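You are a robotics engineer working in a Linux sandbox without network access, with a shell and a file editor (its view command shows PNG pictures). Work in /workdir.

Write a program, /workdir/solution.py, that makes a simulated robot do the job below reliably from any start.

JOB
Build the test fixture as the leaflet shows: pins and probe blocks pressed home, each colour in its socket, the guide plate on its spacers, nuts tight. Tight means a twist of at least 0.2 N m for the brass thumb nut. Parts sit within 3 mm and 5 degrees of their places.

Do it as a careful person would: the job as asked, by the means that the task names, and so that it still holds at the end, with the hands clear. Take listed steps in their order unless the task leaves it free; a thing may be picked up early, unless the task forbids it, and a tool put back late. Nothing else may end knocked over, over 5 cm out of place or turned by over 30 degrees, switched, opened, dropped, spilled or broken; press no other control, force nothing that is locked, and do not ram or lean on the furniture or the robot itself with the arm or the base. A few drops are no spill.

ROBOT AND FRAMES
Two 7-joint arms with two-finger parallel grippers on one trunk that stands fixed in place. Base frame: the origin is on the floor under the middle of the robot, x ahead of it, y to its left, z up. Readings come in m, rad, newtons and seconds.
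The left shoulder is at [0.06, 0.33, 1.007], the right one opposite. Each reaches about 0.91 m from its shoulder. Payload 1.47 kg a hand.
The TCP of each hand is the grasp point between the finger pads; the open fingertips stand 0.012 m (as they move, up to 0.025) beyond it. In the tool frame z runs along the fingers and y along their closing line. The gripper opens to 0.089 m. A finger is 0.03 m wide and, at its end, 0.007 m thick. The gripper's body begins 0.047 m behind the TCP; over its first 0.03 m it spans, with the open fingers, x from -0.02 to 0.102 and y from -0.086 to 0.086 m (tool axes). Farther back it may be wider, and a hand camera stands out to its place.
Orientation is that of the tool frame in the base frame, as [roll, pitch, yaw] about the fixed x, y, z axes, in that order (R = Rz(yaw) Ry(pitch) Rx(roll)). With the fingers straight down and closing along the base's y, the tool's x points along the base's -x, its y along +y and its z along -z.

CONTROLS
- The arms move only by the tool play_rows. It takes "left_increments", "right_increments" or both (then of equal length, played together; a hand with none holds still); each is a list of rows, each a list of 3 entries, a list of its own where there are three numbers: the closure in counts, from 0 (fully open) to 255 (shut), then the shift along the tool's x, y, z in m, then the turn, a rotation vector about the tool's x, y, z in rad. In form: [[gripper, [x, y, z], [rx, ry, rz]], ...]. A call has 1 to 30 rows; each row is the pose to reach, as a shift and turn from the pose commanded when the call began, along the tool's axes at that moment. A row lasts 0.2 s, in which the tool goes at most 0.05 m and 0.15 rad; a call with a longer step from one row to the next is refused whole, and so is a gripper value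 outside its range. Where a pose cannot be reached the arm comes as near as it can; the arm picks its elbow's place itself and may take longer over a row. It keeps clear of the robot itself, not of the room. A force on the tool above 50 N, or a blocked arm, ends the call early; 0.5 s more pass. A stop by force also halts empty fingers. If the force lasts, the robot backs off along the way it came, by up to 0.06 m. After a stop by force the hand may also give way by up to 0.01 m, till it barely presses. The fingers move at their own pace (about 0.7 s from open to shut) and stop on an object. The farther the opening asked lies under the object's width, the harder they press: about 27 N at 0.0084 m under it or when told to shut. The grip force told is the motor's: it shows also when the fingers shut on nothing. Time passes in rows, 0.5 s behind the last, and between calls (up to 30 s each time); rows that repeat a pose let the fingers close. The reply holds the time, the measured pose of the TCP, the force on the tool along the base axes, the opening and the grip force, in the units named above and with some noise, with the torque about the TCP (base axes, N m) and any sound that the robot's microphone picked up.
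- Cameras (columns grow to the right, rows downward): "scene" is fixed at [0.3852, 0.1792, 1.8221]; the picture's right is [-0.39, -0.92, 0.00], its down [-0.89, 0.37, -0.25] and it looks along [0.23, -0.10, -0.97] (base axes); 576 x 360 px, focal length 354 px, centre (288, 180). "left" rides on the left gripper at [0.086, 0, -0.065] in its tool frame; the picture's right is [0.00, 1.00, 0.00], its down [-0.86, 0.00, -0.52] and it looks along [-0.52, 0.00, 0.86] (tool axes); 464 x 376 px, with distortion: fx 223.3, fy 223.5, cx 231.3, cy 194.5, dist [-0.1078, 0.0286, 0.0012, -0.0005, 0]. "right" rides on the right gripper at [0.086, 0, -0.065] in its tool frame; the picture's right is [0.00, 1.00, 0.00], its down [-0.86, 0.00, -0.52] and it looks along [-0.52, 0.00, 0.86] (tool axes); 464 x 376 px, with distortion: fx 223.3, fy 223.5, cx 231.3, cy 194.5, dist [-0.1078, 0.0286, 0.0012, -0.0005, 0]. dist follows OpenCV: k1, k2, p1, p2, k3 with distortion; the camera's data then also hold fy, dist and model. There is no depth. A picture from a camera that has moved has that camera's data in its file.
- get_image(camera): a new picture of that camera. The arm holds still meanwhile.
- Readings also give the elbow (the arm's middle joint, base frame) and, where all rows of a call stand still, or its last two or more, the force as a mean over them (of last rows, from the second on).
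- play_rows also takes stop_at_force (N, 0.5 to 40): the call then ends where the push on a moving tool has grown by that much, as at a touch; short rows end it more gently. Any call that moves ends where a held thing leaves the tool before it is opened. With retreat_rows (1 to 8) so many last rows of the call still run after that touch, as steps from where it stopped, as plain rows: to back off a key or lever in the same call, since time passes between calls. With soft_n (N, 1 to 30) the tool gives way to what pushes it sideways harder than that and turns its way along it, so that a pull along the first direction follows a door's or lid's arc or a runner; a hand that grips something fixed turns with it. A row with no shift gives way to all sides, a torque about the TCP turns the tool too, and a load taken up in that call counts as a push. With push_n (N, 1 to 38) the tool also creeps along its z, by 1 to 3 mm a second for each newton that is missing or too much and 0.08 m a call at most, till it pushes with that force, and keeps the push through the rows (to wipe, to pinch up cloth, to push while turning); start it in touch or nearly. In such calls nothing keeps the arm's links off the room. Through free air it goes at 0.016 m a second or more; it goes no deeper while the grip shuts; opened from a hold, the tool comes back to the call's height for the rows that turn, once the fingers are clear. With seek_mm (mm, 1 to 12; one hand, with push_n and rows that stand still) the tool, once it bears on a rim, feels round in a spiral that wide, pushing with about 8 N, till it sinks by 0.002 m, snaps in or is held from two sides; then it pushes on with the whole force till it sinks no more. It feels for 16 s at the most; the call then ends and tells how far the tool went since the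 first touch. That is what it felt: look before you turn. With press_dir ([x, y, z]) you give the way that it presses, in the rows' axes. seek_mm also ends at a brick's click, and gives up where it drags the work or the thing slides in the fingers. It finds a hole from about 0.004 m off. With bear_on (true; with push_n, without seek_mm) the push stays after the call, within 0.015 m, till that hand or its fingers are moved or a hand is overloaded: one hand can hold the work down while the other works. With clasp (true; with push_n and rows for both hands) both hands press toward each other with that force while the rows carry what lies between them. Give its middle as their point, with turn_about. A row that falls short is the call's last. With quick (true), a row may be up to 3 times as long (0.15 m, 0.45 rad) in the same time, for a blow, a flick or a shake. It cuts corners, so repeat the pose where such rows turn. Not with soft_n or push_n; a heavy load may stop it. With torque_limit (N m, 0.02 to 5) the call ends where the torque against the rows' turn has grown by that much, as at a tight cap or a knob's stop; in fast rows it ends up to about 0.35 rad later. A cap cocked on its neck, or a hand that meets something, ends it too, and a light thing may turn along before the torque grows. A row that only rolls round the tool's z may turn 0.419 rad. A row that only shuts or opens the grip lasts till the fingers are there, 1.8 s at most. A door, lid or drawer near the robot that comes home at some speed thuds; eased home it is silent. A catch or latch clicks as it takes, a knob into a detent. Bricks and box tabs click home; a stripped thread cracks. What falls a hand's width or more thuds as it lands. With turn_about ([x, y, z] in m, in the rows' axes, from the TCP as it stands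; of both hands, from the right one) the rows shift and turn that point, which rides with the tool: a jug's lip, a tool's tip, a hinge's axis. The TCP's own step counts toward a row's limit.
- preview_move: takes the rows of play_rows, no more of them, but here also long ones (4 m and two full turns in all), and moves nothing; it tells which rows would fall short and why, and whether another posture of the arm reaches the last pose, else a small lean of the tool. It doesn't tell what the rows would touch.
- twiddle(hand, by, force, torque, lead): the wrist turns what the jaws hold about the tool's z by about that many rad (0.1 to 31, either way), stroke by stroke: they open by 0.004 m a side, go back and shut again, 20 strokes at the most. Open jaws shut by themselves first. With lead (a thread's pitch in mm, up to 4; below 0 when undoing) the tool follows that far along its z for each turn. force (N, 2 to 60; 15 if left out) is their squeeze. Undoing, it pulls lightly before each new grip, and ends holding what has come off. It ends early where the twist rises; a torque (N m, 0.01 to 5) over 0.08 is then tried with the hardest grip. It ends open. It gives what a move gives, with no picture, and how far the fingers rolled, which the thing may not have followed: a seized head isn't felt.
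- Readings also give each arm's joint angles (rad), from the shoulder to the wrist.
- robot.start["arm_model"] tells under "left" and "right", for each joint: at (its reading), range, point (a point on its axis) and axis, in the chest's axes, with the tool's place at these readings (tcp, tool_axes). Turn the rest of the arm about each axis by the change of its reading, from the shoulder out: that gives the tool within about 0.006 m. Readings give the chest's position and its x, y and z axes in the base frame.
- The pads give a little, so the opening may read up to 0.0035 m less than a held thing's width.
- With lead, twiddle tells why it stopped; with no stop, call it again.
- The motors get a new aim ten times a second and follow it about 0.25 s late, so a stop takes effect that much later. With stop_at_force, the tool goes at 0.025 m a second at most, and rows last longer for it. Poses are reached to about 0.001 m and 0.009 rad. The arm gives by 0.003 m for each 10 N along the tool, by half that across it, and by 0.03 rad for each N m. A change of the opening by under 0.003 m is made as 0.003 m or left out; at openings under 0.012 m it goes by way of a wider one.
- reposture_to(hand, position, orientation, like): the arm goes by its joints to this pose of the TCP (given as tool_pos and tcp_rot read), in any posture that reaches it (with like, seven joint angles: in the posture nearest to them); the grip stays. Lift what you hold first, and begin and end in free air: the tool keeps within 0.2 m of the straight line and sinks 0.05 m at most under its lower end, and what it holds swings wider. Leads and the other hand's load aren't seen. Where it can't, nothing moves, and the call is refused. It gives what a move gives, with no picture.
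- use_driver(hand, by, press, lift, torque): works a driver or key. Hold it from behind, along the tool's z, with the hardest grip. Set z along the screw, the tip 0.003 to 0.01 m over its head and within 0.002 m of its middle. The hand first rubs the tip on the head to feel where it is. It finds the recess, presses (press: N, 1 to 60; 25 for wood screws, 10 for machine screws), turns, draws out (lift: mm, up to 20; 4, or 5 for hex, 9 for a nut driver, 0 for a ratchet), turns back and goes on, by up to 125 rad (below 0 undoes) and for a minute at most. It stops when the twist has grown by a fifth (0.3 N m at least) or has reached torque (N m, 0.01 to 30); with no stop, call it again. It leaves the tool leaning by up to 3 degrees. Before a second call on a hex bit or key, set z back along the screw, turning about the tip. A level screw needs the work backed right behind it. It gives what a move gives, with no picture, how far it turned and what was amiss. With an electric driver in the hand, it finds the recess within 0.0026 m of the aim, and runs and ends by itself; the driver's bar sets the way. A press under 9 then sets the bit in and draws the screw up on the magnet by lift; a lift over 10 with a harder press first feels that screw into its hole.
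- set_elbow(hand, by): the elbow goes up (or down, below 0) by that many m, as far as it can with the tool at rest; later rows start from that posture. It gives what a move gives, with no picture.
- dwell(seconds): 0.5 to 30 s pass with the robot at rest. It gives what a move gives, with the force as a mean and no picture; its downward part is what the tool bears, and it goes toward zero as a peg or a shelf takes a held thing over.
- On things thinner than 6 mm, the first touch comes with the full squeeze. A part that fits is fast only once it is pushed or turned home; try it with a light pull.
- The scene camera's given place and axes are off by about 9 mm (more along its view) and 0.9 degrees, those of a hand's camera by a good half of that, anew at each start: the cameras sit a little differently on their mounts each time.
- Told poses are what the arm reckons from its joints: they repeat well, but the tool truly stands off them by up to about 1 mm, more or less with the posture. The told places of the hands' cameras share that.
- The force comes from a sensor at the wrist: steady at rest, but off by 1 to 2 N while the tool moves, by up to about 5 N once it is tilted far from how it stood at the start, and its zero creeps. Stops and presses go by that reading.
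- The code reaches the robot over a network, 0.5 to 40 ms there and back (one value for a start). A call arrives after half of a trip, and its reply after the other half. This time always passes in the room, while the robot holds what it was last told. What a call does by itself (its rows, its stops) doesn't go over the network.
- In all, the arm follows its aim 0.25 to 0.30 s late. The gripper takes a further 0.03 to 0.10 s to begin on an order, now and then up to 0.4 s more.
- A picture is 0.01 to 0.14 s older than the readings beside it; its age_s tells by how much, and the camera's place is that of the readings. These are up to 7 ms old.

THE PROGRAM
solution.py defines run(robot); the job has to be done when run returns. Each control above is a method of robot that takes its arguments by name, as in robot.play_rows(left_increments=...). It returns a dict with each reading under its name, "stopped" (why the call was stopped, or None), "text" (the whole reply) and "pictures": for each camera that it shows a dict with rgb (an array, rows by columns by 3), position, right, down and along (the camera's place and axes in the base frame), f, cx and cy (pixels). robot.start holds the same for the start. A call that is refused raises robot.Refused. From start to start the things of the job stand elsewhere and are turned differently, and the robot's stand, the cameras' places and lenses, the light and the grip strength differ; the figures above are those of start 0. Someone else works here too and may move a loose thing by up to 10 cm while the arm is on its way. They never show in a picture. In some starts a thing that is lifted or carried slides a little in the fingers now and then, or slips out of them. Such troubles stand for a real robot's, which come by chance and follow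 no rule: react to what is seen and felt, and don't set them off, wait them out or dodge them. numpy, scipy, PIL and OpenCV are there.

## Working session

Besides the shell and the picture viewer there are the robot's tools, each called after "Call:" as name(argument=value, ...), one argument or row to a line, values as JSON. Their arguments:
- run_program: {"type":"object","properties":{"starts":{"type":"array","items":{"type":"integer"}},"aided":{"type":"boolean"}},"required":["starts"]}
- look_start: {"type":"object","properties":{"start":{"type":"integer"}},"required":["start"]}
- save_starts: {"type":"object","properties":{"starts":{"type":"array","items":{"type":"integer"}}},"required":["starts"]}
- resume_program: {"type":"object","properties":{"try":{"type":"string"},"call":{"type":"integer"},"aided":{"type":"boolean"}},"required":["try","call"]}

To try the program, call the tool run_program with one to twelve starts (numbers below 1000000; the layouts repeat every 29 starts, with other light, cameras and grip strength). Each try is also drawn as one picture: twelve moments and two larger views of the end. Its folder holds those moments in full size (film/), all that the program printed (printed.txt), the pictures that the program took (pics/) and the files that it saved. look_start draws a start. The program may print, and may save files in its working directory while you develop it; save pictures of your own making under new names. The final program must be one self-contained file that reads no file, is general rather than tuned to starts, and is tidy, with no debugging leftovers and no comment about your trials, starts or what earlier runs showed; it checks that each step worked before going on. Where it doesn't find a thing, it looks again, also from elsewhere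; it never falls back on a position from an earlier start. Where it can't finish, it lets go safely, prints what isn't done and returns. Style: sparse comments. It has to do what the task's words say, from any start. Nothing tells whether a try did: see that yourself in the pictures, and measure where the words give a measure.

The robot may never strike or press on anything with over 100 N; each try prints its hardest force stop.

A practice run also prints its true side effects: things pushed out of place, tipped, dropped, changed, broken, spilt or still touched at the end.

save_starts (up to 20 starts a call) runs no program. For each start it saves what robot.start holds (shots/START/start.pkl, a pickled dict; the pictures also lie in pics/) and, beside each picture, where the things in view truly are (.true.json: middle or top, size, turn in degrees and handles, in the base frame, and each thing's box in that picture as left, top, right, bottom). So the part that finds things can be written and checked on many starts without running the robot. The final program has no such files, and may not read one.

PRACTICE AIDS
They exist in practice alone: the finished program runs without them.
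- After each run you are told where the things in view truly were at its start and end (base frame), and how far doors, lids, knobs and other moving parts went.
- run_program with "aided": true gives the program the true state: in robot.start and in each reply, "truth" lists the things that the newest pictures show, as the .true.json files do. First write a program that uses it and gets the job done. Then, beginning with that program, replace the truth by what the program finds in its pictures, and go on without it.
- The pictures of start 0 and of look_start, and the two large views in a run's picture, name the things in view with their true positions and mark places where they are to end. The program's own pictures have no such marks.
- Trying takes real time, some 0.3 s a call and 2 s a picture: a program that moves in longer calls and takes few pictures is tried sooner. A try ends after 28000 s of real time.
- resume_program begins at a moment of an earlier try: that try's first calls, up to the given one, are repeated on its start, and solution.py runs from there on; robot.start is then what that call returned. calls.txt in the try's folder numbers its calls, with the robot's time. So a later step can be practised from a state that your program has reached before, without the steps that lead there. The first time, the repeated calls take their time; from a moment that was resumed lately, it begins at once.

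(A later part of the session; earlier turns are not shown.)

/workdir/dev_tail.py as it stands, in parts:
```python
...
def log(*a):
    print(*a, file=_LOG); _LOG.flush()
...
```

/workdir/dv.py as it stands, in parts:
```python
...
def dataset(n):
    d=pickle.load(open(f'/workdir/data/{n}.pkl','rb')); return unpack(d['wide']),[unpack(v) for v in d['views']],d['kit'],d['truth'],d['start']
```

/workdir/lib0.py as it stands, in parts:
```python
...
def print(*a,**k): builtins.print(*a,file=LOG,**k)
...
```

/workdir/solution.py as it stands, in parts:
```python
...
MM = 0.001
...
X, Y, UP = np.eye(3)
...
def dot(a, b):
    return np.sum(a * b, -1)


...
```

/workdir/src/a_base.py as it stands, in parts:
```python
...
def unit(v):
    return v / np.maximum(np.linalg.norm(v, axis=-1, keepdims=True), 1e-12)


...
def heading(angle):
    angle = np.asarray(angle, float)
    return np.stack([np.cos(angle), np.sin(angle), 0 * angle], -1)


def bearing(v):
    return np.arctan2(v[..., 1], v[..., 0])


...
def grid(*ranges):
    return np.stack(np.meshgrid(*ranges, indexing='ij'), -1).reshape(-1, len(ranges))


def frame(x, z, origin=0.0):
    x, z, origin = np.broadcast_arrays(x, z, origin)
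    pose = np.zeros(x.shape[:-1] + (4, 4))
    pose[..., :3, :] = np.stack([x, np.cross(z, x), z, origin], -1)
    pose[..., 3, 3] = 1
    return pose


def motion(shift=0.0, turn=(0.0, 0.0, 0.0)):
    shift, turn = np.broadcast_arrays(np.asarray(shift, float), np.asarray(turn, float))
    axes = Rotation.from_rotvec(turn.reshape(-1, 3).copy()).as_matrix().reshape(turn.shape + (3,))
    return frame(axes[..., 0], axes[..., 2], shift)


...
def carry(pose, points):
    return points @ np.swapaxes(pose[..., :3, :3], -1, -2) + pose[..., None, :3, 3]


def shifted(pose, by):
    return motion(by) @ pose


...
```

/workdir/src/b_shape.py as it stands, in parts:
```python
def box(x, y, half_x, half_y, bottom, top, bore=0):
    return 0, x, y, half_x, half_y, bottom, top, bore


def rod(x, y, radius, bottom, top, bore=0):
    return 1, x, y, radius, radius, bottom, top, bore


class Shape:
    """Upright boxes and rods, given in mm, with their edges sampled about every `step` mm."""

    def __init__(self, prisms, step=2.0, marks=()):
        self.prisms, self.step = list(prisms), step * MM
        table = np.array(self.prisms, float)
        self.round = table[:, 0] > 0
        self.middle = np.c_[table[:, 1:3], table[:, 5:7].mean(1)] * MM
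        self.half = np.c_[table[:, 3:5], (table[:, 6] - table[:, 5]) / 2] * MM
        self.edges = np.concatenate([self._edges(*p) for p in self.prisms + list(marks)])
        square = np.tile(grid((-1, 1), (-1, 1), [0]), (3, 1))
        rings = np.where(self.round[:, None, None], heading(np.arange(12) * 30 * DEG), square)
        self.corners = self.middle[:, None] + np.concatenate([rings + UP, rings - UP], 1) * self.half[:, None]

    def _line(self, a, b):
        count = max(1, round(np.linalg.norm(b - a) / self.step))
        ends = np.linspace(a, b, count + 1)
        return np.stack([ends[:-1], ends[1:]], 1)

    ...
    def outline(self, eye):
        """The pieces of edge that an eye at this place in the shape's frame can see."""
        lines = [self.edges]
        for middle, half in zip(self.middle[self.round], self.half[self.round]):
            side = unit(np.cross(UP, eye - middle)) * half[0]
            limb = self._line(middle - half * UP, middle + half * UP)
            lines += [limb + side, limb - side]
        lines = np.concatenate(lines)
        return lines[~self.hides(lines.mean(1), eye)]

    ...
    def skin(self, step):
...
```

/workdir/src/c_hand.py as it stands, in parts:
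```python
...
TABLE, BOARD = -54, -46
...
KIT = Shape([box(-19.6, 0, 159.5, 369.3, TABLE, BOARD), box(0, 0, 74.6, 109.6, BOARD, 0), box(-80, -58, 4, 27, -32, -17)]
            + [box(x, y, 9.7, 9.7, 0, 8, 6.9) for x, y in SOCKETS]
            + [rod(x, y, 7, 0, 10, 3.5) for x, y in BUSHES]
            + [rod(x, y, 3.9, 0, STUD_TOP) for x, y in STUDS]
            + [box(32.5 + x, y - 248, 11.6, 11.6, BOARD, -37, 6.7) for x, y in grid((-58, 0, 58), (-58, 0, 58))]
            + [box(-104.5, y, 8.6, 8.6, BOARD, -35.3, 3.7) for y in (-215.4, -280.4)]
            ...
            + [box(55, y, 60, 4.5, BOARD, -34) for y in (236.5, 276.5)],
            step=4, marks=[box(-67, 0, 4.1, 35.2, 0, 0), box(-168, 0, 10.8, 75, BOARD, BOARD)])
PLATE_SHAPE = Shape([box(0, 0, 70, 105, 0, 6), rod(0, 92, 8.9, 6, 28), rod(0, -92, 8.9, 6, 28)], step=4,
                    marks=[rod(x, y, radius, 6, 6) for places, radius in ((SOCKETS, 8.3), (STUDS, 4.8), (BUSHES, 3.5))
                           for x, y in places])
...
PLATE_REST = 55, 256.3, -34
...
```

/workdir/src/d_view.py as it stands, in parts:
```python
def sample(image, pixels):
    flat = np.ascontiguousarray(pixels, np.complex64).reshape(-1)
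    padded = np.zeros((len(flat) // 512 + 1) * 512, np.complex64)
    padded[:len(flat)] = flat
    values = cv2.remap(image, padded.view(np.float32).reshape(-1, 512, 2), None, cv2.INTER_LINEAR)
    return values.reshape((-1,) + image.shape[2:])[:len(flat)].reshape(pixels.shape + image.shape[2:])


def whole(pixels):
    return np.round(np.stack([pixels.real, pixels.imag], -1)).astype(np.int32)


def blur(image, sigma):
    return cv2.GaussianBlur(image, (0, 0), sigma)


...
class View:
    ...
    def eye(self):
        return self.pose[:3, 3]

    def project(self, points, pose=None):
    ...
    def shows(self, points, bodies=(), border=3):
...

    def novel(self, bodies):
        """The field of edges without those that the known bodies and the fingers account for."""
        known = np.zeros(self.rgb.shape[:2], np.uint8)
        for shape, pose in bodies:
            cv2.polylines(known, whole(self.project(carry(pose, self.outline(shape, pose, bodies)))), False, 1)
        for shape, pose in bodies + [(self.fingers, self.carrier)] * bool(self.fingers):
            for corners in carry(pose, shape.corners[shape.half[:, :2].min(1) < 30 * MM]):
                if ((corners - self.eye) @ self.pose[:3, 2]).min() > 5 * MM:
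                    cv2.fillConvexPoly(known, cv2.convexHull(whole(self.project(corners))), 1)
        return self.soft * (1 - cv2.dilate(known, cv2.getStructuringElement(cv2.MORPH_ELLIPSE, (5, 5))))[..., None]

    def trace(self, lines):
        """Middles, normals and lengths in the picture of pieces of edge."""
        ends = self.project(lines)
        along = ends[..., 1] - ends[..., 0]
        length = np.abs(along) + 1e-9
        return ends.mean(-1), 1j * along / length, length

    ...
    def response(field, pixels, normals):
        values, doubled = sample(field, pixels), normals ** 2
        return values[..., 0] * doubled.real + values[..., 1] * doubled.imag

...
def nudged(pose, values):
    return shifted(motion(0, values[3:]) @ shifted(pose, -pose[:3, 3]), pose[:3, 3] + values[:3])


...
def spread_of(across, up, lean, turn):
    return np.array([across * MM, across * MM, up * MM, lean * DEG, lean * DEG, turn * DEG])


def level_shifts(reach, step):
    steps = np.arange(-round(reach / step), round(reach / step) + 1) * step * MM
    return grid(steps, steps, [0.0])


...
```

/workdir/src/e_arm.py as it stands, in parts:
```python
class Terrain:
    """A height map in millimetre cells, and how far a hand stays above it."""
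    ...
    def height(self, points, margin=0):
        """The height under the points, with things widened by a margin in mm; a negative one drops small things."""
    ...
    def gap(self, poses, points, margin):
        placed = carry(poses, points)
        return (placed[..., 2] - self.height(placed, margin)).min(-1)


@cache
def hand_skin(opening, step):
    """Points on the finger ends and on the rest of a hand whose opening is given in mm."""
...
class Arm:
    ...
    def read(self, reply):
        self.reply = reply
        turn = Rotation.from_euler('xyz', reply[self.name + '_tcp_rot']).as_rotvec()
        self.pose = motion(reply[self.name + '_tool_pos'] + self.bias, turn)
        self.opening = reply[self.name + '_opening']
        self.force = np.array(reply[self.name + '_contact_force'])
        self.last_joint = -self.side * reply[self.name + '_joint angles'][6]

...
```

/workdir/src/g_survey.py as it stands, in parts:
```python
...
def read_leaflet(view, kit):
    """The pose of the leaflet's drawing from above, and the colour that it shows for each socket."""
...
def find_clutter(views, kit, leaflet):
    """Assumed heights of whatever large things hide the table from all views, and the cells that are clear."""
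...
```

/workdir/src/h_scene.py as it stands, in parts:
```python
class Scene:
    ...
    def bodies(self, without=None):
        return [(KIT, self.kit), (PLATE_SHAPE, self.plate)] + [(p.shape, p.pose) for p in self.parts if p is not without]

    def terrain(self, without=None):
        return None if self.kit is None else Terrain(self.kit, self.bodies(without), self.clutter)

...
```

View /workdir/v/a.png

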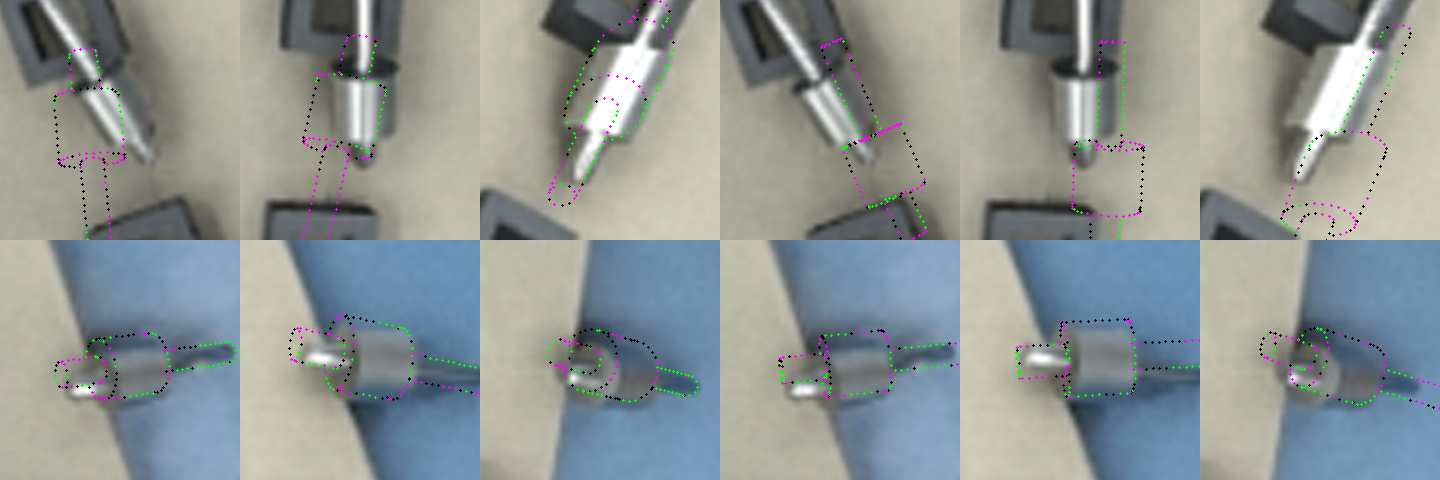

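```bash
cd /workdir && python3 - <<'E'
s=open('src/b_shape.py').read()
s=s.replace('''def __init__(self, prisms, step=2.0, marks=()):
        self.prisms, self.step = list(prisms), step * MM''','''def __init__(self, prisms, step=2.0, marks=(), shiny=False):
        self.prisms, self.step, self.shiny = list(prisms), step * MM, shiny''')
s=s.replace('''        """The pieces of edge that an eye at this place in the shape's frame can see."""
''','''        """The pieces of edge, and of streaks on shiny rods, that an eye at this place in the shape's frame sees."""
''')
s=s.replace('''            side = unit(np.cross(UP, eye - middle)) * half[0]
            limb = self._line(middle - half * UP, middle + half * UP)
            lines += [limb + side, limb - side]
''','''            across = np.linspace(-1, 1, 1 + int(np.ceil(half[0] / (2 * MM))) if self.shiny else 2)
            sides = heading(bearing(eye - middle) + np.arcsin(across)) * half[0]
            limb = self._line(middle - half * UP, middle + half * UP)
            lines += [limb + side for side in sides]
''')
open('src/b_shape.py','w').write(s)
s=open('src/d_view.py').read()
a=s.index('    def novel('); b=s.index('    def trace(')
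s=s[:a]+'''    def accounted(self, bodies):
        """A mask of the pixels at the bodies' edges and on their small pieces."""
        known = np.zeros(self.rgb.shape[:2], np.uint8)
        for shape, pose in bodies:
            cv2.polylines(known, whole(self.project(carry(pose, self.outline(shape, pose, bodies)))), False, 1)
            for corners in carry(pose, shape.corners[shape.half[:, :2].min(1) < 30 * MM]):
                if ((corners - self.eye) @ self.pose[:3, 2]).min() > 5 * MM:
                    cv2.fillConvexPoly(known, cv2.convexHull(whole(self.project(corners))), 1)
        return cv2.dilate(known, cv2.getStructuringElement(cv2.MORPH_ELLIPSE, (5, 5)))[..., None]

'''+s[b:]
s=s.replace("return shifted(motion(0, values[3:]) @ shifted(pose, -pose[:3, 3]), pose[:3, 3] + values[:3])","return motion(pose[:3, 3] + values[..., :3], values[..., 3:]) @ shifted(pose, -pose[:3, 3])")
open('src/d_view.py','w').write(s)
s=open('src/c_hand.py').read()
s=s.replace("marks=[box(-67, 0, 4.1, 35.2, 0, 0), box(-168, 0, 10.8, 75, BOARD, BOARD)])","marks=[box(-67, 0, 4.1, 35.2, 0, 0), box(-168, 0, 10.8, 75, BOARD, BOARD)]\n            + [rod(x, y, 2.5, 0, 0, 1) for x, y in grid((-68, 68), (-60, 60))])")
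open('src/c_hand.py','w').write(s)
E
cat > src/f_parts.py <<'E'
class Form:
    """A kind of small part. Its z axis points up when it is fitted, and its origin is where it is gripped."""

    def __init__(self, prisms, enough, extras=(), square=False, shiny=False, reversible=False):
        self.enough, self.square, self.reversible = enough, square, reversible
        self.shape, self.sketch = Shape([*prisms, *extras], 1.5), Shape(prisms, 2, shiny=shiny)
        self.skin = self.shape.skin(4 * MM)
        self.half = self.shape.half[0]
        self.foot, self.head = -self.skin[:, 2].min(), self.skin[:, 2].max()


BLOCK = Form([box(0, 0, 9, 9, -8, 8), box(0, 0, 6, 6, -16, -8)], 0.4, square=True,
             extras=[rod(x, y, 1, 8, 23) for x, y in grid((-4.5, 4.5), (-4.5, 4.5))])
PIN = Form([rod(0, 0, 7, -7, 7), rod(0, 0, 3, -17, -7), rod(0, 0, 2.5, 7, 29)], 0.3, shiny=True)
SPACER = Form([rod(0, 0, 8.7, -16, 16, 4.5)], 0.45, reversible=True)
NUT = Form([rod(0, 0, 12.6, -8, 8, 4)], 0.5, reversible=True)
COLOURS = 'blue', 'red', 'yellow'
FORMS = {'pin': PIN, 'blue block': BLOCK, 'red block': BLOCK, 'yellow block': BLOCK, 'spacer': SPACER, 'nut': NUT}


class Part:
    def __init__(self, name, pose, views=()):
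        self.name, self.pose, self.views = name, pose, list(views)
        self.form = FORMS[name]
        self.shape = self.form.shape

    @property
    def place(self):
        return self.pose[:3, 3]


def hues(colours):
    red, green, blue = np.moveaxis(colours / (colours.max(-1, keepdims=True) + 10), -1, 0)
    return {'red': red - np.maximum(green, blue), 'green': green - np.maximum(red, blue),
            'blue': blue - np.maximum(red, green), 'yellow': np.minimum(red, green) - blue}


def named(form, pose, views):
    """What a part of this form is called, going by its colour; None where the colour rules it out."""
    inside = carry(pose, grid(*[(-0.55, 0, 0.55)] * 3) * form.half)
    colours = np.concatenate([sample(view.rgb, view.project(inside)) for view in views])
    tones = {name: np.median(tone) for name, tone in hues(colours).items()}
    colour = max(COLOURS, key=tones.get)
    if form is BLOCK:
        return colour + ' block' if tones[colour] > 0.25 else None
    if form is NUT:
        return 'nut' if tones['yellow'] > 0.15 else None
    return None if tones[colour] > 0.3 else 'pin' if form is PIN else 'spacer'


class Evidence:
    """The edges around a spot in a few views, with those of known bodies toned down."""

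    def __init__(self, spot, masks, bodies):
        self.spot, self.views, self.bodies = spot, list(masks), bodies
        self.narrow = [view.soft * (1 - np.float32(0.65) * mask) for view, mask in masks.items()]
        self.wide = [blur(field, 0.35 / np.linalg.norm(view.eye - spot)) for view, field in zip(self.views, self.narrow)]

    def scores(self, form, poses, fields):
        """For poses close to the first: the length in pixels of the form's edges that is confirmed, and their whole length."""
        found = length = 0.0
        for view, field in zip(self.views, fields):
            middles, normals, lengths = view.trace(carry(poses[:, None], view.outline(form.sketch, poses[0], self.bodies)))
            found, length = found + dot(view.response(field, middles, normals), lengths), length + lengths.sum(-1)
        return found, length

    def guesses(self, form, terrain):
        """Resting poses near the spot, the most promising first."""
        yaws = np.arange(0, 180 if form.reversible else 360, 20)
        angles = [grid(yaws[:5 if form.square else 1], [0], [0]), grid(yaws, [90, 55] if form.square else [90], [0])]
        found = []
        for turn in Rotation.from_euler('ZYZ', np.concatenate(angles), degrees=True).as_rotvec():
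            poses = terrain.rested(motion(self.spot + np.r_[[0 * UP], level_shifts(15, 3)], turn), form.skin)
            confirmed, length = self.scores(form, poses, self.wide)
            merit = confirmed - 0.05 * length
            found.append((merit.max(), poses[merit.argmax()]))
        return [pose for _, pose in sorted(found, key=lambda f: -f[0])]

    def refine(self, form, pose, spread, terrain=None, axes=np.eye(6)):
        """Tries poses at random around the best so far; with a terrain they rest on it. Gives pose, share and length."""
        random, mean = np.random.default_rng(0), np.zeros(6)
        for fields in [self.wide] * 3 + [self.narrow] * 4:
            trials = mean + np.r_[[0 * mean], random.standard_normal((120, 6))] * spread
            poses = self._tried(form, pose, trials @ axes, terrain)
            confirmed, length = self.scores(form, poses, fields)
            best = trials[np.argsort(0.1 * length - confirmed)[:12]]
            mean, spread = best.mean(0), 0.8 * best.std(0) + 0.2 * spread
        poses = self._tried(form, pose, mean[None] @ axes, terrain)
        confirmed, length = self.scores(form, poses, self.narrow)
        return poses[0], confirmed[0] / (length[0] + 10), length[0]

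    @staticmethod
    def _tried(form, pose, trials, terrain):
        if not form.square:
            trials[:, 3:] -= np.outer(trials[:, 3:] @ pose[:3, 2], pose[:3, 2])
        poses = nudged(pose, trials)
        return poses if terrain is None else shifted(terrain.rested(poses, form.skin), trials[:, :3] * UP)

    def resting(self, form, guess, terrain):
        """The better of a level and a leaning pose near the guess."""
        leant = self.refine(form, guess, spread_of(2.5, 0.7, 13, 8), terrain)
        level = self.refine(form, levelled(form, leant[0]), spread_of(1.5, 0.3, 0, 4), terrain)
        return level if level[1] > 0.93 * leant[1] else leant

    def identify(self, forms, terrain):
        """The part that explains these edges best, if any does well enough."""
        best = 0, None
        for form in forms:
            for guess in [g for g in self.guesses(form, terrain)[:6] if named(form, g, self.views)][:3]:
                pose, share, length = self.resting(form, guess, terrain)
                name, merit = named(form, pose, self.views), (share - 0.5 * form.enough) * length
                log(f'      {name} {share:.2f} {length:.0f} {merit:.0f}')
                if name and share > form.enough and merit > best[0]:
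                    best = merit, Part(name, pose, self.views)
                    best[1].share = share
        return best[1]


def levelled(form, pose):
    """The nearest pose in which the part stands or lies flat."""
    axis = pose[:3, 2]
    if abs(axis[2]) > 0.75:
        return frame(unit(pose[:3, 0] * [1, 1, 0]), UP * np.sign(axis[2]), pose[:3, 3])
    return frame(UP, unit(axis * [1, 1, 0]), pose[:3, 3])


def knottiness(view, mask):
    """How much the edges outside the mask look like small things rather than lines."""
    field = view.soft * (1 - mask)
    strength = np.linalg.norm(field, axis=-1)
    return blur(strength ** 2, 4) - np.linalg.norm(blur(field * strength[..., None], 4), axis=-1)


def detect(views, points, terrain, bodies, wanted):
    """Parts over the points that the bodies do not account for, and the spots that remain unclear."""
    masks = {view: view.accounted(bodies + [(view.fingers, view.carrier)]) for view in views}
    solids = [(Shape(shape.prisms[k:k + 1], 500), pose) for k, (shape, pose) in zip((1, 0), bodies)]
    pixels = {view: view.project(points) for view in views}
    weights = {view: view.shows(points, solids, 8) * (0.25 / np.linalg.norm(points - view.eye, axis=1)) ** 4 for view in views}
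    knots = {view: sample(knottiness(view, masks[view]), pixels[view]) for view in views}
    parts, unclear, untried = [], [], np.ones(len(points))
    while len(parts) < wanted:
        signs = untried * sum(weights[view] * knots[view] for view in views) / (sum(weights.values()) + 0.1)
        index = signs.argmax()
        if signs[index] < 0.12:
            break
        spot = points[index]
        near = [view for view in sorted(views, key=lambda v: -weights[v][index])[:4] if weights[view][index]]
        part = Evidence(spot, {view: masks[view] for view in near}, solids).identify((BLOCK, NUT, SPACER, PIN), terrain)
        log(f'   spot {signs[index]:.2f}', (spot - bodies[0][1][:3, 3]) * 1e3, part and (part.name, round(part.share, 2)))
        untried[np.linalg.norm(points - spot, axis=1) < (8 if part else 18) * MM] = 0
        if part is None:
            unclear.append(spot)
            continue
        parts.append(part)
        for view in views:
            if view.shows(part.place[None], border=-30)[0]:
                masks[view] |= view.accounted([(part.shape, part.pose)])
                knots[view] = sample(knottiness(view, masks[view]), pixels[view])
    return parts, unclear
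E
python3 - <<'E'
s=open('/workdir/src/e_arm.py').read()
s=s.replace('''        return (placed[..., 2] - self.height(placed, margin)).min(-1)
''','''        return (placed[..., 2] - self.height(placed, margin)).min(-1)

    def rested(self, poses, points):
        return shifted(poses, -self.gap(poses, points, 0)[..., None] * UP)
''')
open('/workdir/src/e_arm.py','w').write(s)
E
cat > p4.py <<'E'
from dv import *
import dv,sys
def go(n):
    f=open(f'data/log{n}.txt','w'); dv.log=lambda *a:print(*a,file=f)
    wide,views,K,tr,st=dataset(n); t0=time.time()
    L=next(r for v in views[::-1] if (r:=read_leaflet(v,K)))[0]
    c,clear=find_clutter([wide]+views,K,L); views=views[:16]
    B=[(KIT,K),(PLATE_SHAPE,K@motion(np.array(PLATE_REST)*MM))]; T=Terrain(K,B)
    clear=cv2.erode(clear,np.ones((1,1)))
    pts=np.c_[np.argwhere(clear)*CELL+T.origin,np.zeros(int(clear.sum()))]; d=pts-K[:3,3]; pts=pts[(d[:,0]<.28)&(abs(d[:,1])<.52)]
    pts[:,2]=T.height(pts,-20)+10*MM
    parts,unclear=detect(views,pts,T,B,19); rows={}
    for part in parts:
        cen=carry(part.pose,np.array([[0,0,(part.form.head-part.form.foot)/2]]))[0]
        t=min(tr,key=lambda t:np.linalg.norm(cen-t['centre'])); e=(cen-t['centre'])*1e3
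        tilt=np.degrees(np.arccos(part.pose[2,2])); ok=np.linalg.norm(e)<15
        if ok: t['found']=t.get('found',0)+1
        dt=tilt-t['tilt'] if not part.form.reversible else abs(90-tilt)-abs(90-t['tilt'])
        bad=(ok and (np.linalg.norm(e)>2 or abs(dt)>6 or part.name.split()[0] not in t['name'])) or (not ok and part.name!='nut')
        rows.setdefault(part.name.split()[-1],[]).append(f"{part.share*100:.0f}"+(f"!({t['name'][:8]} e={e.round()} tilt {tilt:.0f}/{t['tilt']} at {((cen-K[:3,3])*1e3).round()[:2]})" if bad else ''))
    pickle.dump([(p.name,p.pose) for p in parts],open(f'data/p{n}.pkl','wb'))
    return f"{n} "+' | '.join(k+' '+' '.join(v) for k,v in sorted(rows.items()))+f"\n    unclear {len(unclear)} missing {[(t['name'],((t['centre']-K[:3,3])*1e3).round()[:2].tolist()) for t in tr if t.get('found')!=1 and 'plate' not in t['name']]} time {time.time()-t0:.0f}"
if __name__=='__main__':
    for n in sys.argv[1:]: print(go(int(n)),flush=True)
E
export OMP_NUM_THREADS=1; python3 p4.py 3 > v/3.txt & python3 p4.py 9 > v/9.txt; wait; cat v/3.txt v/9.txt
```

```text
3 block 61 56 40!(blue pro e=[ 1.  9. -2.] tilt 99/76 at [-197. -110.]) 49 54 57 52 44 45 | nut 77 51 52 71 | pin 34!(blue pro e=[ 58.  23. -10.] tilt 90/90 at [ 193. -115.]) 32!(green gu e=[ 36. 157. -21.] tilt 113/0 at [ 91. 413.]) | spacer 57 60 78 67
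    unclear 6 missing [('tooling pin', [-206.0, -153.0]), ('tooling pin', [-40.0, -369.0])] time 108
9 block 42 43!(yellow p e=[-3.  7.  1.] tilt 90/90 at [-194.   49.]) 55 56 43 55 46 56 42 | nut 67 50 81 80 | pin 34!(green gu e=[ 34. 158. -23.] tilt 108/0 at [ 89. 414.]) 30 | spacer 73 70 62 72
    unclear 6 missing [('tooling pin', [76.0, -310.0])] time 119
```

```bash
cd /workdir && ls && wc -l src/*.py && cat src/a_base.py src/b_shape.py src/c_hand.py
```

```text
__pycache__
build.py
data
dev.py
dev_survey.py
dev_tail.py
dv.py
exp1.py
exp2.py
g1.npy
g1.py
g2.py
lib0.py
log.txt
mont.py
motion.py
p1.py
p2.py
p3.py
p4.py
p5.py
p6.py
pics
runs
s1.py
s2.py
s3.py
s4.py
s5.py
s6.py
s7.py
s8.py
shots
solution.py
src
start0
t1.py
t2.py
t3.py
t4.py
t5.py
up.py
v
   70 src/a_base.py
   75 src/b_shape.py
   47 src/c_hand.py
  185 src/d_view.py
  220 src/e_arm.py
  160 src/f_parts.py
   89 src/g_survey.py
   55 src/h_scene.py
  901 total
"""Builds the test fixture: pins, probe blocks, spacers, guide plate and thumb nuts."""
from functools import cache

import cv2
import numpy as np
from scipy import ndimage
from scipy.spatial.transform import Rotation

MM = 0.001
CELL = 4 * MM
DEG = np.pi / 180
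X, Y, UP = np.eye(3)


def unit(v):
    return v / np.maximum(np.linalg.norm(v, axis=-1, keepdims=True), 1e-12)


def dot(a, b):
    return np.sum(a * b, -1)


def heading(angle):
    angle = np.asarray(angle, float)
    return np.stack([np.cos(angle), np.sin(angle), 0 * angle], -1)


def bearing(v):
    return np.arctan2(v[..., 1], v[..., 0])


def wrap(angle, period=2 * np.pi):
    return (angle + period / 2) % period - period / 2


def grid(*ranges):
    return np.stack(np.meshgrid(*ranges, indexing='ij'), -1).reshape(-1, len(ranges))


def frame(x, z, origin=0.0):
    x, z, origin = np.broadcast_arrays(x, z, origin)
    pose = np.zeros(x.shape[:-1] + (4, 4))
    pose[..., :3, :] = np.stack([x, np.cross(z, x), z, origin], -1)
    pose[..., 3, 3] = 1
    return pose


def motion(shift=0.0, turn=(0.0, 0.0, 0.0)):
    shift, turn = np.broadcast_arrays(np.asarray(shift, float), np.asarray(turn, float))
    axes = Rotation.from_rotvec(turn.reshape(-1, 3).copy()).as_matrix().reshape(turn.shape + (3,))
    return frame(axes[..., 0], axes[..., 2], shift)


def inverse(pose):
    back = pose.copy()
    back[..., :3, :3] = np.swapaxes(pose[..., :3, :3], -1, -2)
    back[..., :3, 3] = -dot(back[..., :3, :3], pose[..., None, :3, 3])
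    return back


def carry(pose, points):
    return points @ np.swapaxes(pose[..., :3, :3], -1, -2) + pose[..., None, :3, 3]


def shifted(pose, by):
    return motion(by) @ pose


def twist(pose):
    return Rotation.from_matrix(pose[..., :3, :3]).as_rotvec()
def box(x, y, half_x, half_y, bottom, top, bore=0):
    return 0, x, y, half_x, half_y, bottom, top, bore


def rod(x, y, radius, bottom, top, bore=0):
    return 1, x, y, radius, radius, bottom, top, bore


class Shape:
    """Upright boxes and rods, given in mm, with their edges sampled about every `step` mm."""

    def __init__(self, prisms, step=2.0, marks=(), shiny=False):
        self.prisms, self.step, self.shiny = list(prisms), step * MM, shiny
        table = np.array(self.prisms, float)
        self.round = table[:, 0] > 0
        self.middle = np.c_[table[:, 1:3], table[:, 5:7].mean(1)] * MM
        self.half = np.c_[table[:, 3:5], (table[:, 6] - table[:, 5]) / 2] * MM
        self.edges = np.concatenate([self._edges(*p) for p in self.prisms + list(marks)])
        square = np.tile(grid((-1, 1), (-1, 1), [0]), (3, 1))
        rings = np.where(self.round[:, None, None], heading(np.arange(12) * 30 * DEG), square)
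        self.corners = self.middle[:, None] + np.concatenate([rings + UP, rings - UP], 1) * self.half[:, None]

    def _line(self, a, b):
        count = max(1, round(np.linalg.norm(b - a) / self.step))
        ends = np.linspace(a, b, count + 1)
        return np.stack([ends[:-1], ends[1:]], 1)

    def _edges(self, is_round, *sizes):
        x, y, half_x, half_y, bottom, top, bore = np.array(sizes) * MM
        lines = []
        for half in [(half_x, half_y, 0)] + [(bore, bore, 0)] * int(bore > 0):
            if is_round:
                count = max(4, round(2 * np.pi * half[0] / self.step))
                ring = heading(np.linspace(0, 2 * np.pi, count + 1)) * half + [x, y, 0]
            else:
                ring = np.array([[1, 1, 0], [-1, 1, 0], [-1, -1, 0], [1, -1, 0], [1, 1, 0]]) * half + [x, y, 0]
            for a, b in zip(ring, ring[1:]):
                lines += [self._line(a + z * UP, b + z * UP) for z in {bottom, top}]
                if not is_round and half[0] != bore and top > bottom:
                    lines.append(self._line(a + bottom * UP, a + top * UP))
        return np.concatenate(lines)

    def outline(self, eye):
        """The pieces of edge, and of streaks on shiny rods, that an eye at this place in the shape's frame sees."""
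        lines = [self.edges]
        for middle, half in zip(self.middle[self.round], self.half[self.round]):
            across = np.linspace(-1, 1, 1 + int(np.ceil(half[0] / (2 * MM))) if self.shiny else 2)
            sides = heading(bearing(eye - middle) + np.arcsin(across)) * half[0]
            limb = self._line(middle - half * UP, middle + half * UP)
            lines += [limb + side for side in sides]
        lines = np.concatenate(lines)
        return lines[~self.hides(lines.mean(1), eye)]

    def hides(self, points, eye, grow=-0.4 * MM):
        start = points[:, None] - self.middle
        ray = eye - points[:, None] + 1e-9
        half = np.maximum(self.half + grow, 1e-5)
        mid, span = -start / ray, half / np.abs(ray)
        if self.round.any():
            flat = dot(ray[..., :2], ray[..., :2])
            near = -dot(start[..., :2], ray[..., :2]) / flat
            chord = near ** 2 - (dot(start[..., :2], start[..., :2]) - half[:, 0] ** 2) / flat
            mid[:, self.round, :2] = near[:, self.round, None]
            span[:, self.round, :2] = (np.sign(chord) * np.sqrt(np.abs(chord)))[:, self.round, None]
        return (np.minimum((mid + span).min(-1), 1) > np.maximum((mid - span).max(-1), 0)).any(1)

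    def skin(self, step):
        points = []
        for is_round, middle, half in zip(self.round, self.middle, self.half):
            cube = grid(*[np.linspace(-1, 1, int(np.ceil(2 * h / step)) + 1) for h in half])
            cube = cube[np.abs(cube).max(1) > 0.999]
            if is_round:
                cube[:, :2] = unit(cube[:, :2]) * np.abs(cube[:, :2]).max(1, keepdims=True)
            points.append(middle + cube * half)
        return np.concatenate(points)
def fingertip(opening):
    return np.sqrt((55 * MM) ** 2 - (opening / 2 - 8.9 * MM) ** 2) - 30 * MM


def finger_prisms(opening):
    gap, tip = opening / 2 / MM, fingertip(opening) / MM
    prisms = []
    for side in (1, -1):
        prisms += [box(0, side * (gap + 3.3), 15, 3.3, tip - 41, tip),
                   box(0, side * (gap + 9.8), 8, 3.3, tip - 41, tip - 9.5),
                   box(0, side * (gap + 13), 14, 12, tip - 55, tip - 39)]
        for low, high, inner, outer in ((-42, tip - 55, 0.8 * gap, gap + 35), (-52, -42, 0.5 * gap, 0.9 * gap + 45),
                                        (-75, -52, 0, 0.7 * gap + 56)):
            prisms.append(box(0, side * (inner + outer) / 2, 14, (outer - inner) / 2, low, high))
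    return prisms


HOUSING = [box(4, 0, 26, 52, -85, -47), box(0, 0, 36, 52, -160, -85), box(-45, 0, 12, 17, -122, -83),
           box(92, 0, 18, 15, -100, -66), box(62, 0, 30, 12, -130, -95), rod(0, 0, 40, -290, -160)]
STROKE = 88.8 * MM

TABLE, BOARD = -54, -46
SOCKETS = [(x, y) for x in (40, 0, -40) for y in (42, 0, -42)]
BUSHES = [(20, 70), (-20, -70)]
STUDS = [(57, 92), (-57, -92), (57, -92), (-57, 92)]
STUD_TOP = 52
KIT = Shape([box(-19.6, 0, 159.5, 369.3, TABLE, BOARD), box(0, 0, 74.6, 109.6, BOARD, 0), box(-80, -58, 4, 27, -32, -17)]
            + [box(x, y, 9.7, 9.7, 0, 8, 6.9) for x, y in SOCKETS]
            + [rod(x, y, 7, 0, 10, 3.5) for x, y in BUSHES]
            + [rod(x, y, 3.9, 0, STUD_TOP) for x, y in STUDS]
            + [box(32.5 + x, y - 248, 11.6, 11.6, BOARD, -37, 6.7) for x, y in grid((-58, 0, 58), (-58, 0, 58))]
            + [box(-104.5, y, 8.6, 8.6, BOARD, -35.3, 3.7) for y in (-215.4, -280.4)]
            + [rod(-69.7, y, 3.7, BOARD, -37.6) for y in (167, 223, 279, 335)]
            + [box(55, y, 60, 4.5, BOARD, -34) for y in (236.5, 276.5)],
            step=4, marks=[box(-67, 0, 4.1, 35.2, 0, 0), box(-168, 0, 10.8, 75, BOARD, BOARD)]
            + [rod(x, y, 2.5, 0, 0, 1) for x, y in grid((-68, 68), (-60, 60))])
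PLATE_SHAPE = Shape([box(0, 0, 70, 105, 0, 6), rod(0, 92, 8.9, 6, 28), rod(0, -92, 8.9, 6, 28)], step=4,
                    marks=[rod(x, y, radius, 6, 6) for places, radius in ((SOCKETS, 8.3), (STUDS, 4.8), (BUSHES, 3.5))
                           for x, y in places])
LEAFLET_LEAN = 58 * DEG
DECK_HALF, DECK_HEIGHT = np.array([75, 110]) * MM, 0.804
PLATE_REST = 55, 256.3, -34
SWEEP = (100, 60, -0.6), (90, 210, 0), (70, 350, 0.6), (-110, 340, 0.8), (-125, 200, 0), (-130, 60, -0.6)
PANEL_SCALE, PANEL_HEIGHT = 0.456, 47
PANEL = Shape([box(0, 0, 70 * PANEL_SCALE, 105 * PANEL_SCALE, 0, 0)],
              marks=[rod(x * PANEL_SCALE, y * PANEL_SCALE, 4, 0, 0) for x, y in SOCKETS])
LEAFLET = Shape([box(x, 107, 5, 215, -1, 0) for x in range(-50, 255, 10)], 500)
```

```bash
cd /workdir && cat src/d_view.py
```

```text
def sample(image, pixels):
    flat = np.ascontiguousarray(pixels, np.complex64).reshape(-1)
    padded = np.zeros((len(flat) // 512 + 1) * 512, np.complex64)
    padded[:len(flat)] = flat
    values = cv2.remap(image, padded.view(np.float32).reshape(-1, 512, 2), None, cv2.INTER_LINEAR)
    return values.reshape((-1,) + image.shape[2:])[:len(flat)].reshape(pixels.shape + image.shape[2:])


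def whole(pixels):
    return np.round(np.stack([pixels.real, pixels.imag], -1)).astype(np.int32)


def blur(image, sigma):
    return cv2.GaussianBlur(image, (0, 0), sigma)


def camera_pose(picture):
    along = unit(np.array(picture['along'], float))
    return frame(unit(np.cross(picture['down'], along)), along, np.array(picture['position'], float))


class View:
    """A picture with its camera. Pixels are complex numbers, column + 1j * row."""

    def __init__(self, picture, carrier, mount, fingers=None):
        self.rgb = np.asarray(picture['rgb'], np.float32)
        self.carrier, self.mount, self.fingers = carrier, mount, fingers
        self.focal = picture['f'], picture.get('fy', picture['f'])
        self.centre = picture['cx'] + 1j * picture['cy'] - (0.5 + 0.5j)
        self.dist = picture.get('dist', [0] * 5)
        smooth = blur(self.rgb, 0.7) / (self.rgb.mean() + 40)
        slope = (cv2.Scharr(smooth, cv2.CV_32F, 1, 0) + 1j * cv2.Scharr(smooth, cv2.CV_32F, 0, 1)) / 32
        doubled = (slope ** 2).mean(-1)
        strength = np.sqrt(np.abs(doubled)) + 1e-9
        self.noise = max(float(np.percentile(strength, 40)), 0.002)
        self.sharp = self._planes(doubled / strength)
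        self.soft = self._planes(doubled / (strength ** 2 + (3 * self.noise + 0.008) ** 2))
        self.wide = blur(self.soft, 1.6)

    @staticmethod
    def _planes(field):
        return np.dstack([field.real, field.imag]).astype(np.float32)

    @property
    def pose(self):
        return self.carrier @ self.mount

    @property
    def eye(self):
        return self.pose[:3, 3]

    def project(self, points, pose=None):
        pose = self.pose if pose is None else pose
        local = (points - pose[:3, 3]) @ pose[:3, :3]
        depth = np.maximum(local[..., 2], 1e-3)
        x, y = local[..., 0] / depth, local[..., 1] / depth
        k1, k2, p1, p2, k3 = self.dist
        r = np.minimum(x * x + y * y, 4.0)
        scale = 1 + r * (k1 + r * (k2 + r * k3))
        column = self.focal[0] * (x * scale + 2 * p1 * x * y + p2 * (r + 2 * x * x))
        row = self.focal[1] * (y * scale + 2 * p2 * x * y + p1 * (r + 2 * y * y))
        return column + 1j * row + self.centre

    def shows(self, points, bodies=(), border=3):
        pixels = self.project(points)
        rows, columns = self.rgb.shape[:2]
        seen = (np.abs(pixels.real - columns / 2) < columns / 2 - border)
        seen &= np.abs(pixels.imag - rows / 2) < rows / 2 - border
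        blockers = [(*body, -MM) for body in bodies] + ([(self.fingers, self.carrier, MM)] if self.fingers else [])
        for shape, pose, grow in blockers:
            back = inverse(pose)
            seen[seen] = ~shape.hides(carry(back, points[seen]), carry(back, self.eye)[0], grow)
        return seen

    def outline(self, shape, pose, bodies=()):
        lines = shape.outline(carry(inverse(pose), self.eye)[0])
        return lines[self.shows(carry(pose, lines.mean(1)), bodies)]

    def accounted(self, bodies):
        """A mask of the pixels at the bodies' edges and on their small pieces."""
        known = np.zeros(self.rgb.shape[:2], np.uint8)
        for shape, pose in bodies:
            cv2.polylines(known, whole(self.project(carry(pose, self.outline(shape, pose, bodies)))), False, 1)
            for corners in carry(pose, shape.corners[shape.half[:, :2].min(1) < 30 * MM]):
                if ((corners - self.eye) @ self.pose[:3, 2]).min() > 5 * MM:
                    cv2.fillConvexPoly(known, cv2.convexHull(whole(self.project(corners))), 1)
        return cv2.dilate(known, cv2.getStructuringElement(cv2.MORPH_ELLIPSE, (5, 5)))[..., None]

    def trace(self, lines):
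        """Middles, normals and lengths in the picture of pieces of edge."""
        ends = self.project(lines)
        along = ends[..., 1] - ends[..., 0]
        length = np.abs(along) + 1e-9
        return ends.mean(-1), 1j * along / length, length

    @staticmethod
    def response(field, pixels, normals):
        values, doubled = sample(field, pixels), normals ** 2
        return values[..., 0] * doubled.real + values[..., 1] * doubled.imag

    def match(self, lines, reach):
        """For each piece of edge the picture's edge beside it: pixel, normal and weight."""
        middles, normals, lengths = self.trace(lines)
        offsets = np.arange(-reach - 1.0, reach + 1.1, 0.5)
        profile = self.response(self.sharp, middles[:, None] + offsets * normals[:, None], normals[:, None])
        before, here, after = profile[:, :-2], profile[:, 1:-1], profile[:, 2:]
        merit = np.maximum(here, 0) / (np.abs(here) + 3 * self.noise + 0.02) * ((here >= before) & (here > after))
        merit = merit * np.exp(-(offsets[1:-1] / (reach + 0.5)) ** 2)
        best = np.arange(len(lines)), merit.argmax(1)
        bend = np.minimum(before[best] - 2 * here[best] + after[best], -1e-6)
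        offset = offsets[1:-1][best[1]] + np.clip((before[best] - after[best]) / bend / 4, -0.5, 0.5)
        return middles + offset * normals, normals, merit[best] ** 2 * np.minimum(lengths, 3)


def adjust(misfit, start, spread, slack):
    """One robust Gauss-Newton step; misfit(values) gives residuals in pixels and their weights."""
    residuals, weights = misfit(start)
    slopes = np.stack([(misfit(start + 0.01 * step)[0] - residuals) * 100 for step in np.diag(spread)], 1)
    step = np.zeros(len(start))
    for _ in range(3):
        trust = weights / (1 + ((residuals + slopes @ step) / slack) ** 2) / (4 * slack ** 2)
        normal = slopes.T @ (slopes * trust[:, None]) + np.eye(len(start))
        step = -np.linalg.solve(normal, slopes.T @ (trust * residuals) + start / spread)
    return start + step * spread


class Sighting:
    """The edges of a shape, paired with the edges beside them in one view."""

    def __init__(self, view, shape, pose, reach, bodies=()):
        lines = view.outline(shape, pose, bodies)
        self.view, self.points = view, lines.mean(1)
        self.pixels, self.normals, self.weights = view.match(carry(pose, lines), reach)

    def misfit(self, pose, camera=None):
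        return ((self.view.project(carry(pose, self.points), camera) - self.pixels) * self.normals.conj()).real


def nudged(pose, values):
    return motion(pose[:3, 3] + values[..., :3], values[..., 3:]) @ shifted(pose, -pose[:3, 3])


def fit(shape, pose, views, reaches, spread, bodies=()):
    """Moves a shape onto its edges in the views; spread is how far each of the six coordinates may be off."""
    values = np.zeros(6)
    for reach in reaches:
        seen = [Sighting(view, shape, nudged(pose, values), reach, bodies) for view in views]
        weights = np.concatenate([s.weights for s in seen])

        def misfit(trial):
            moved = nudged(pose, trial)
            return np.concatenate([s.misfit(moved) for s in seen]), weights
        values = adjust(misfit, values, spread, max(reach / 3, 0.5))
    return nudged(pose, values)


def spread_of(across, up, lean, turn):
    return np.array([across * MM, across * MM, up * MM, lean * DEG, lean * DEG, turn * DEG])


def level_shifts(reach, step):
    steps = np.arange(-round(reach / step), round(reach / step) + 1) * step * MM
    return grid(steps, steps, [0.0])


def slide(shape, poses, view, shifts, bodies=()):
    """The one among the poses, each tried with all shifts, whose edges the view shows best."""
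    best = []
    for pose in poses:
        lines = carry(pose, view.outline(shape, pose, bodies))
        lines = lines[::len(lines) // 500 + 1]
        _, normals, lengths = view.trace(lines)
        scores = view.response(view.wide, view.project(lines.mean(1) + shifts[:, None]), normals) @ lengths
        best.append((scores.max(), shifted(pose, shifts[scores.argmax()])))
    return max(best, key=lambda b: b[0])[1]


def agreement(shape, pose, views, bodies=()):
    """The share of the shape's visible edges that the views confirm, and the length in pixels of those edges."""
    found = length = 0.0
    for view in views:
        middles, normals, lengths = view.trace(carry(pose, view.outline(shape, pose, bodies)))
        found += view.response(view.soft, middles, normals) @ lengths
        length += lengths.sum()
    return found / (length + 10), length
```

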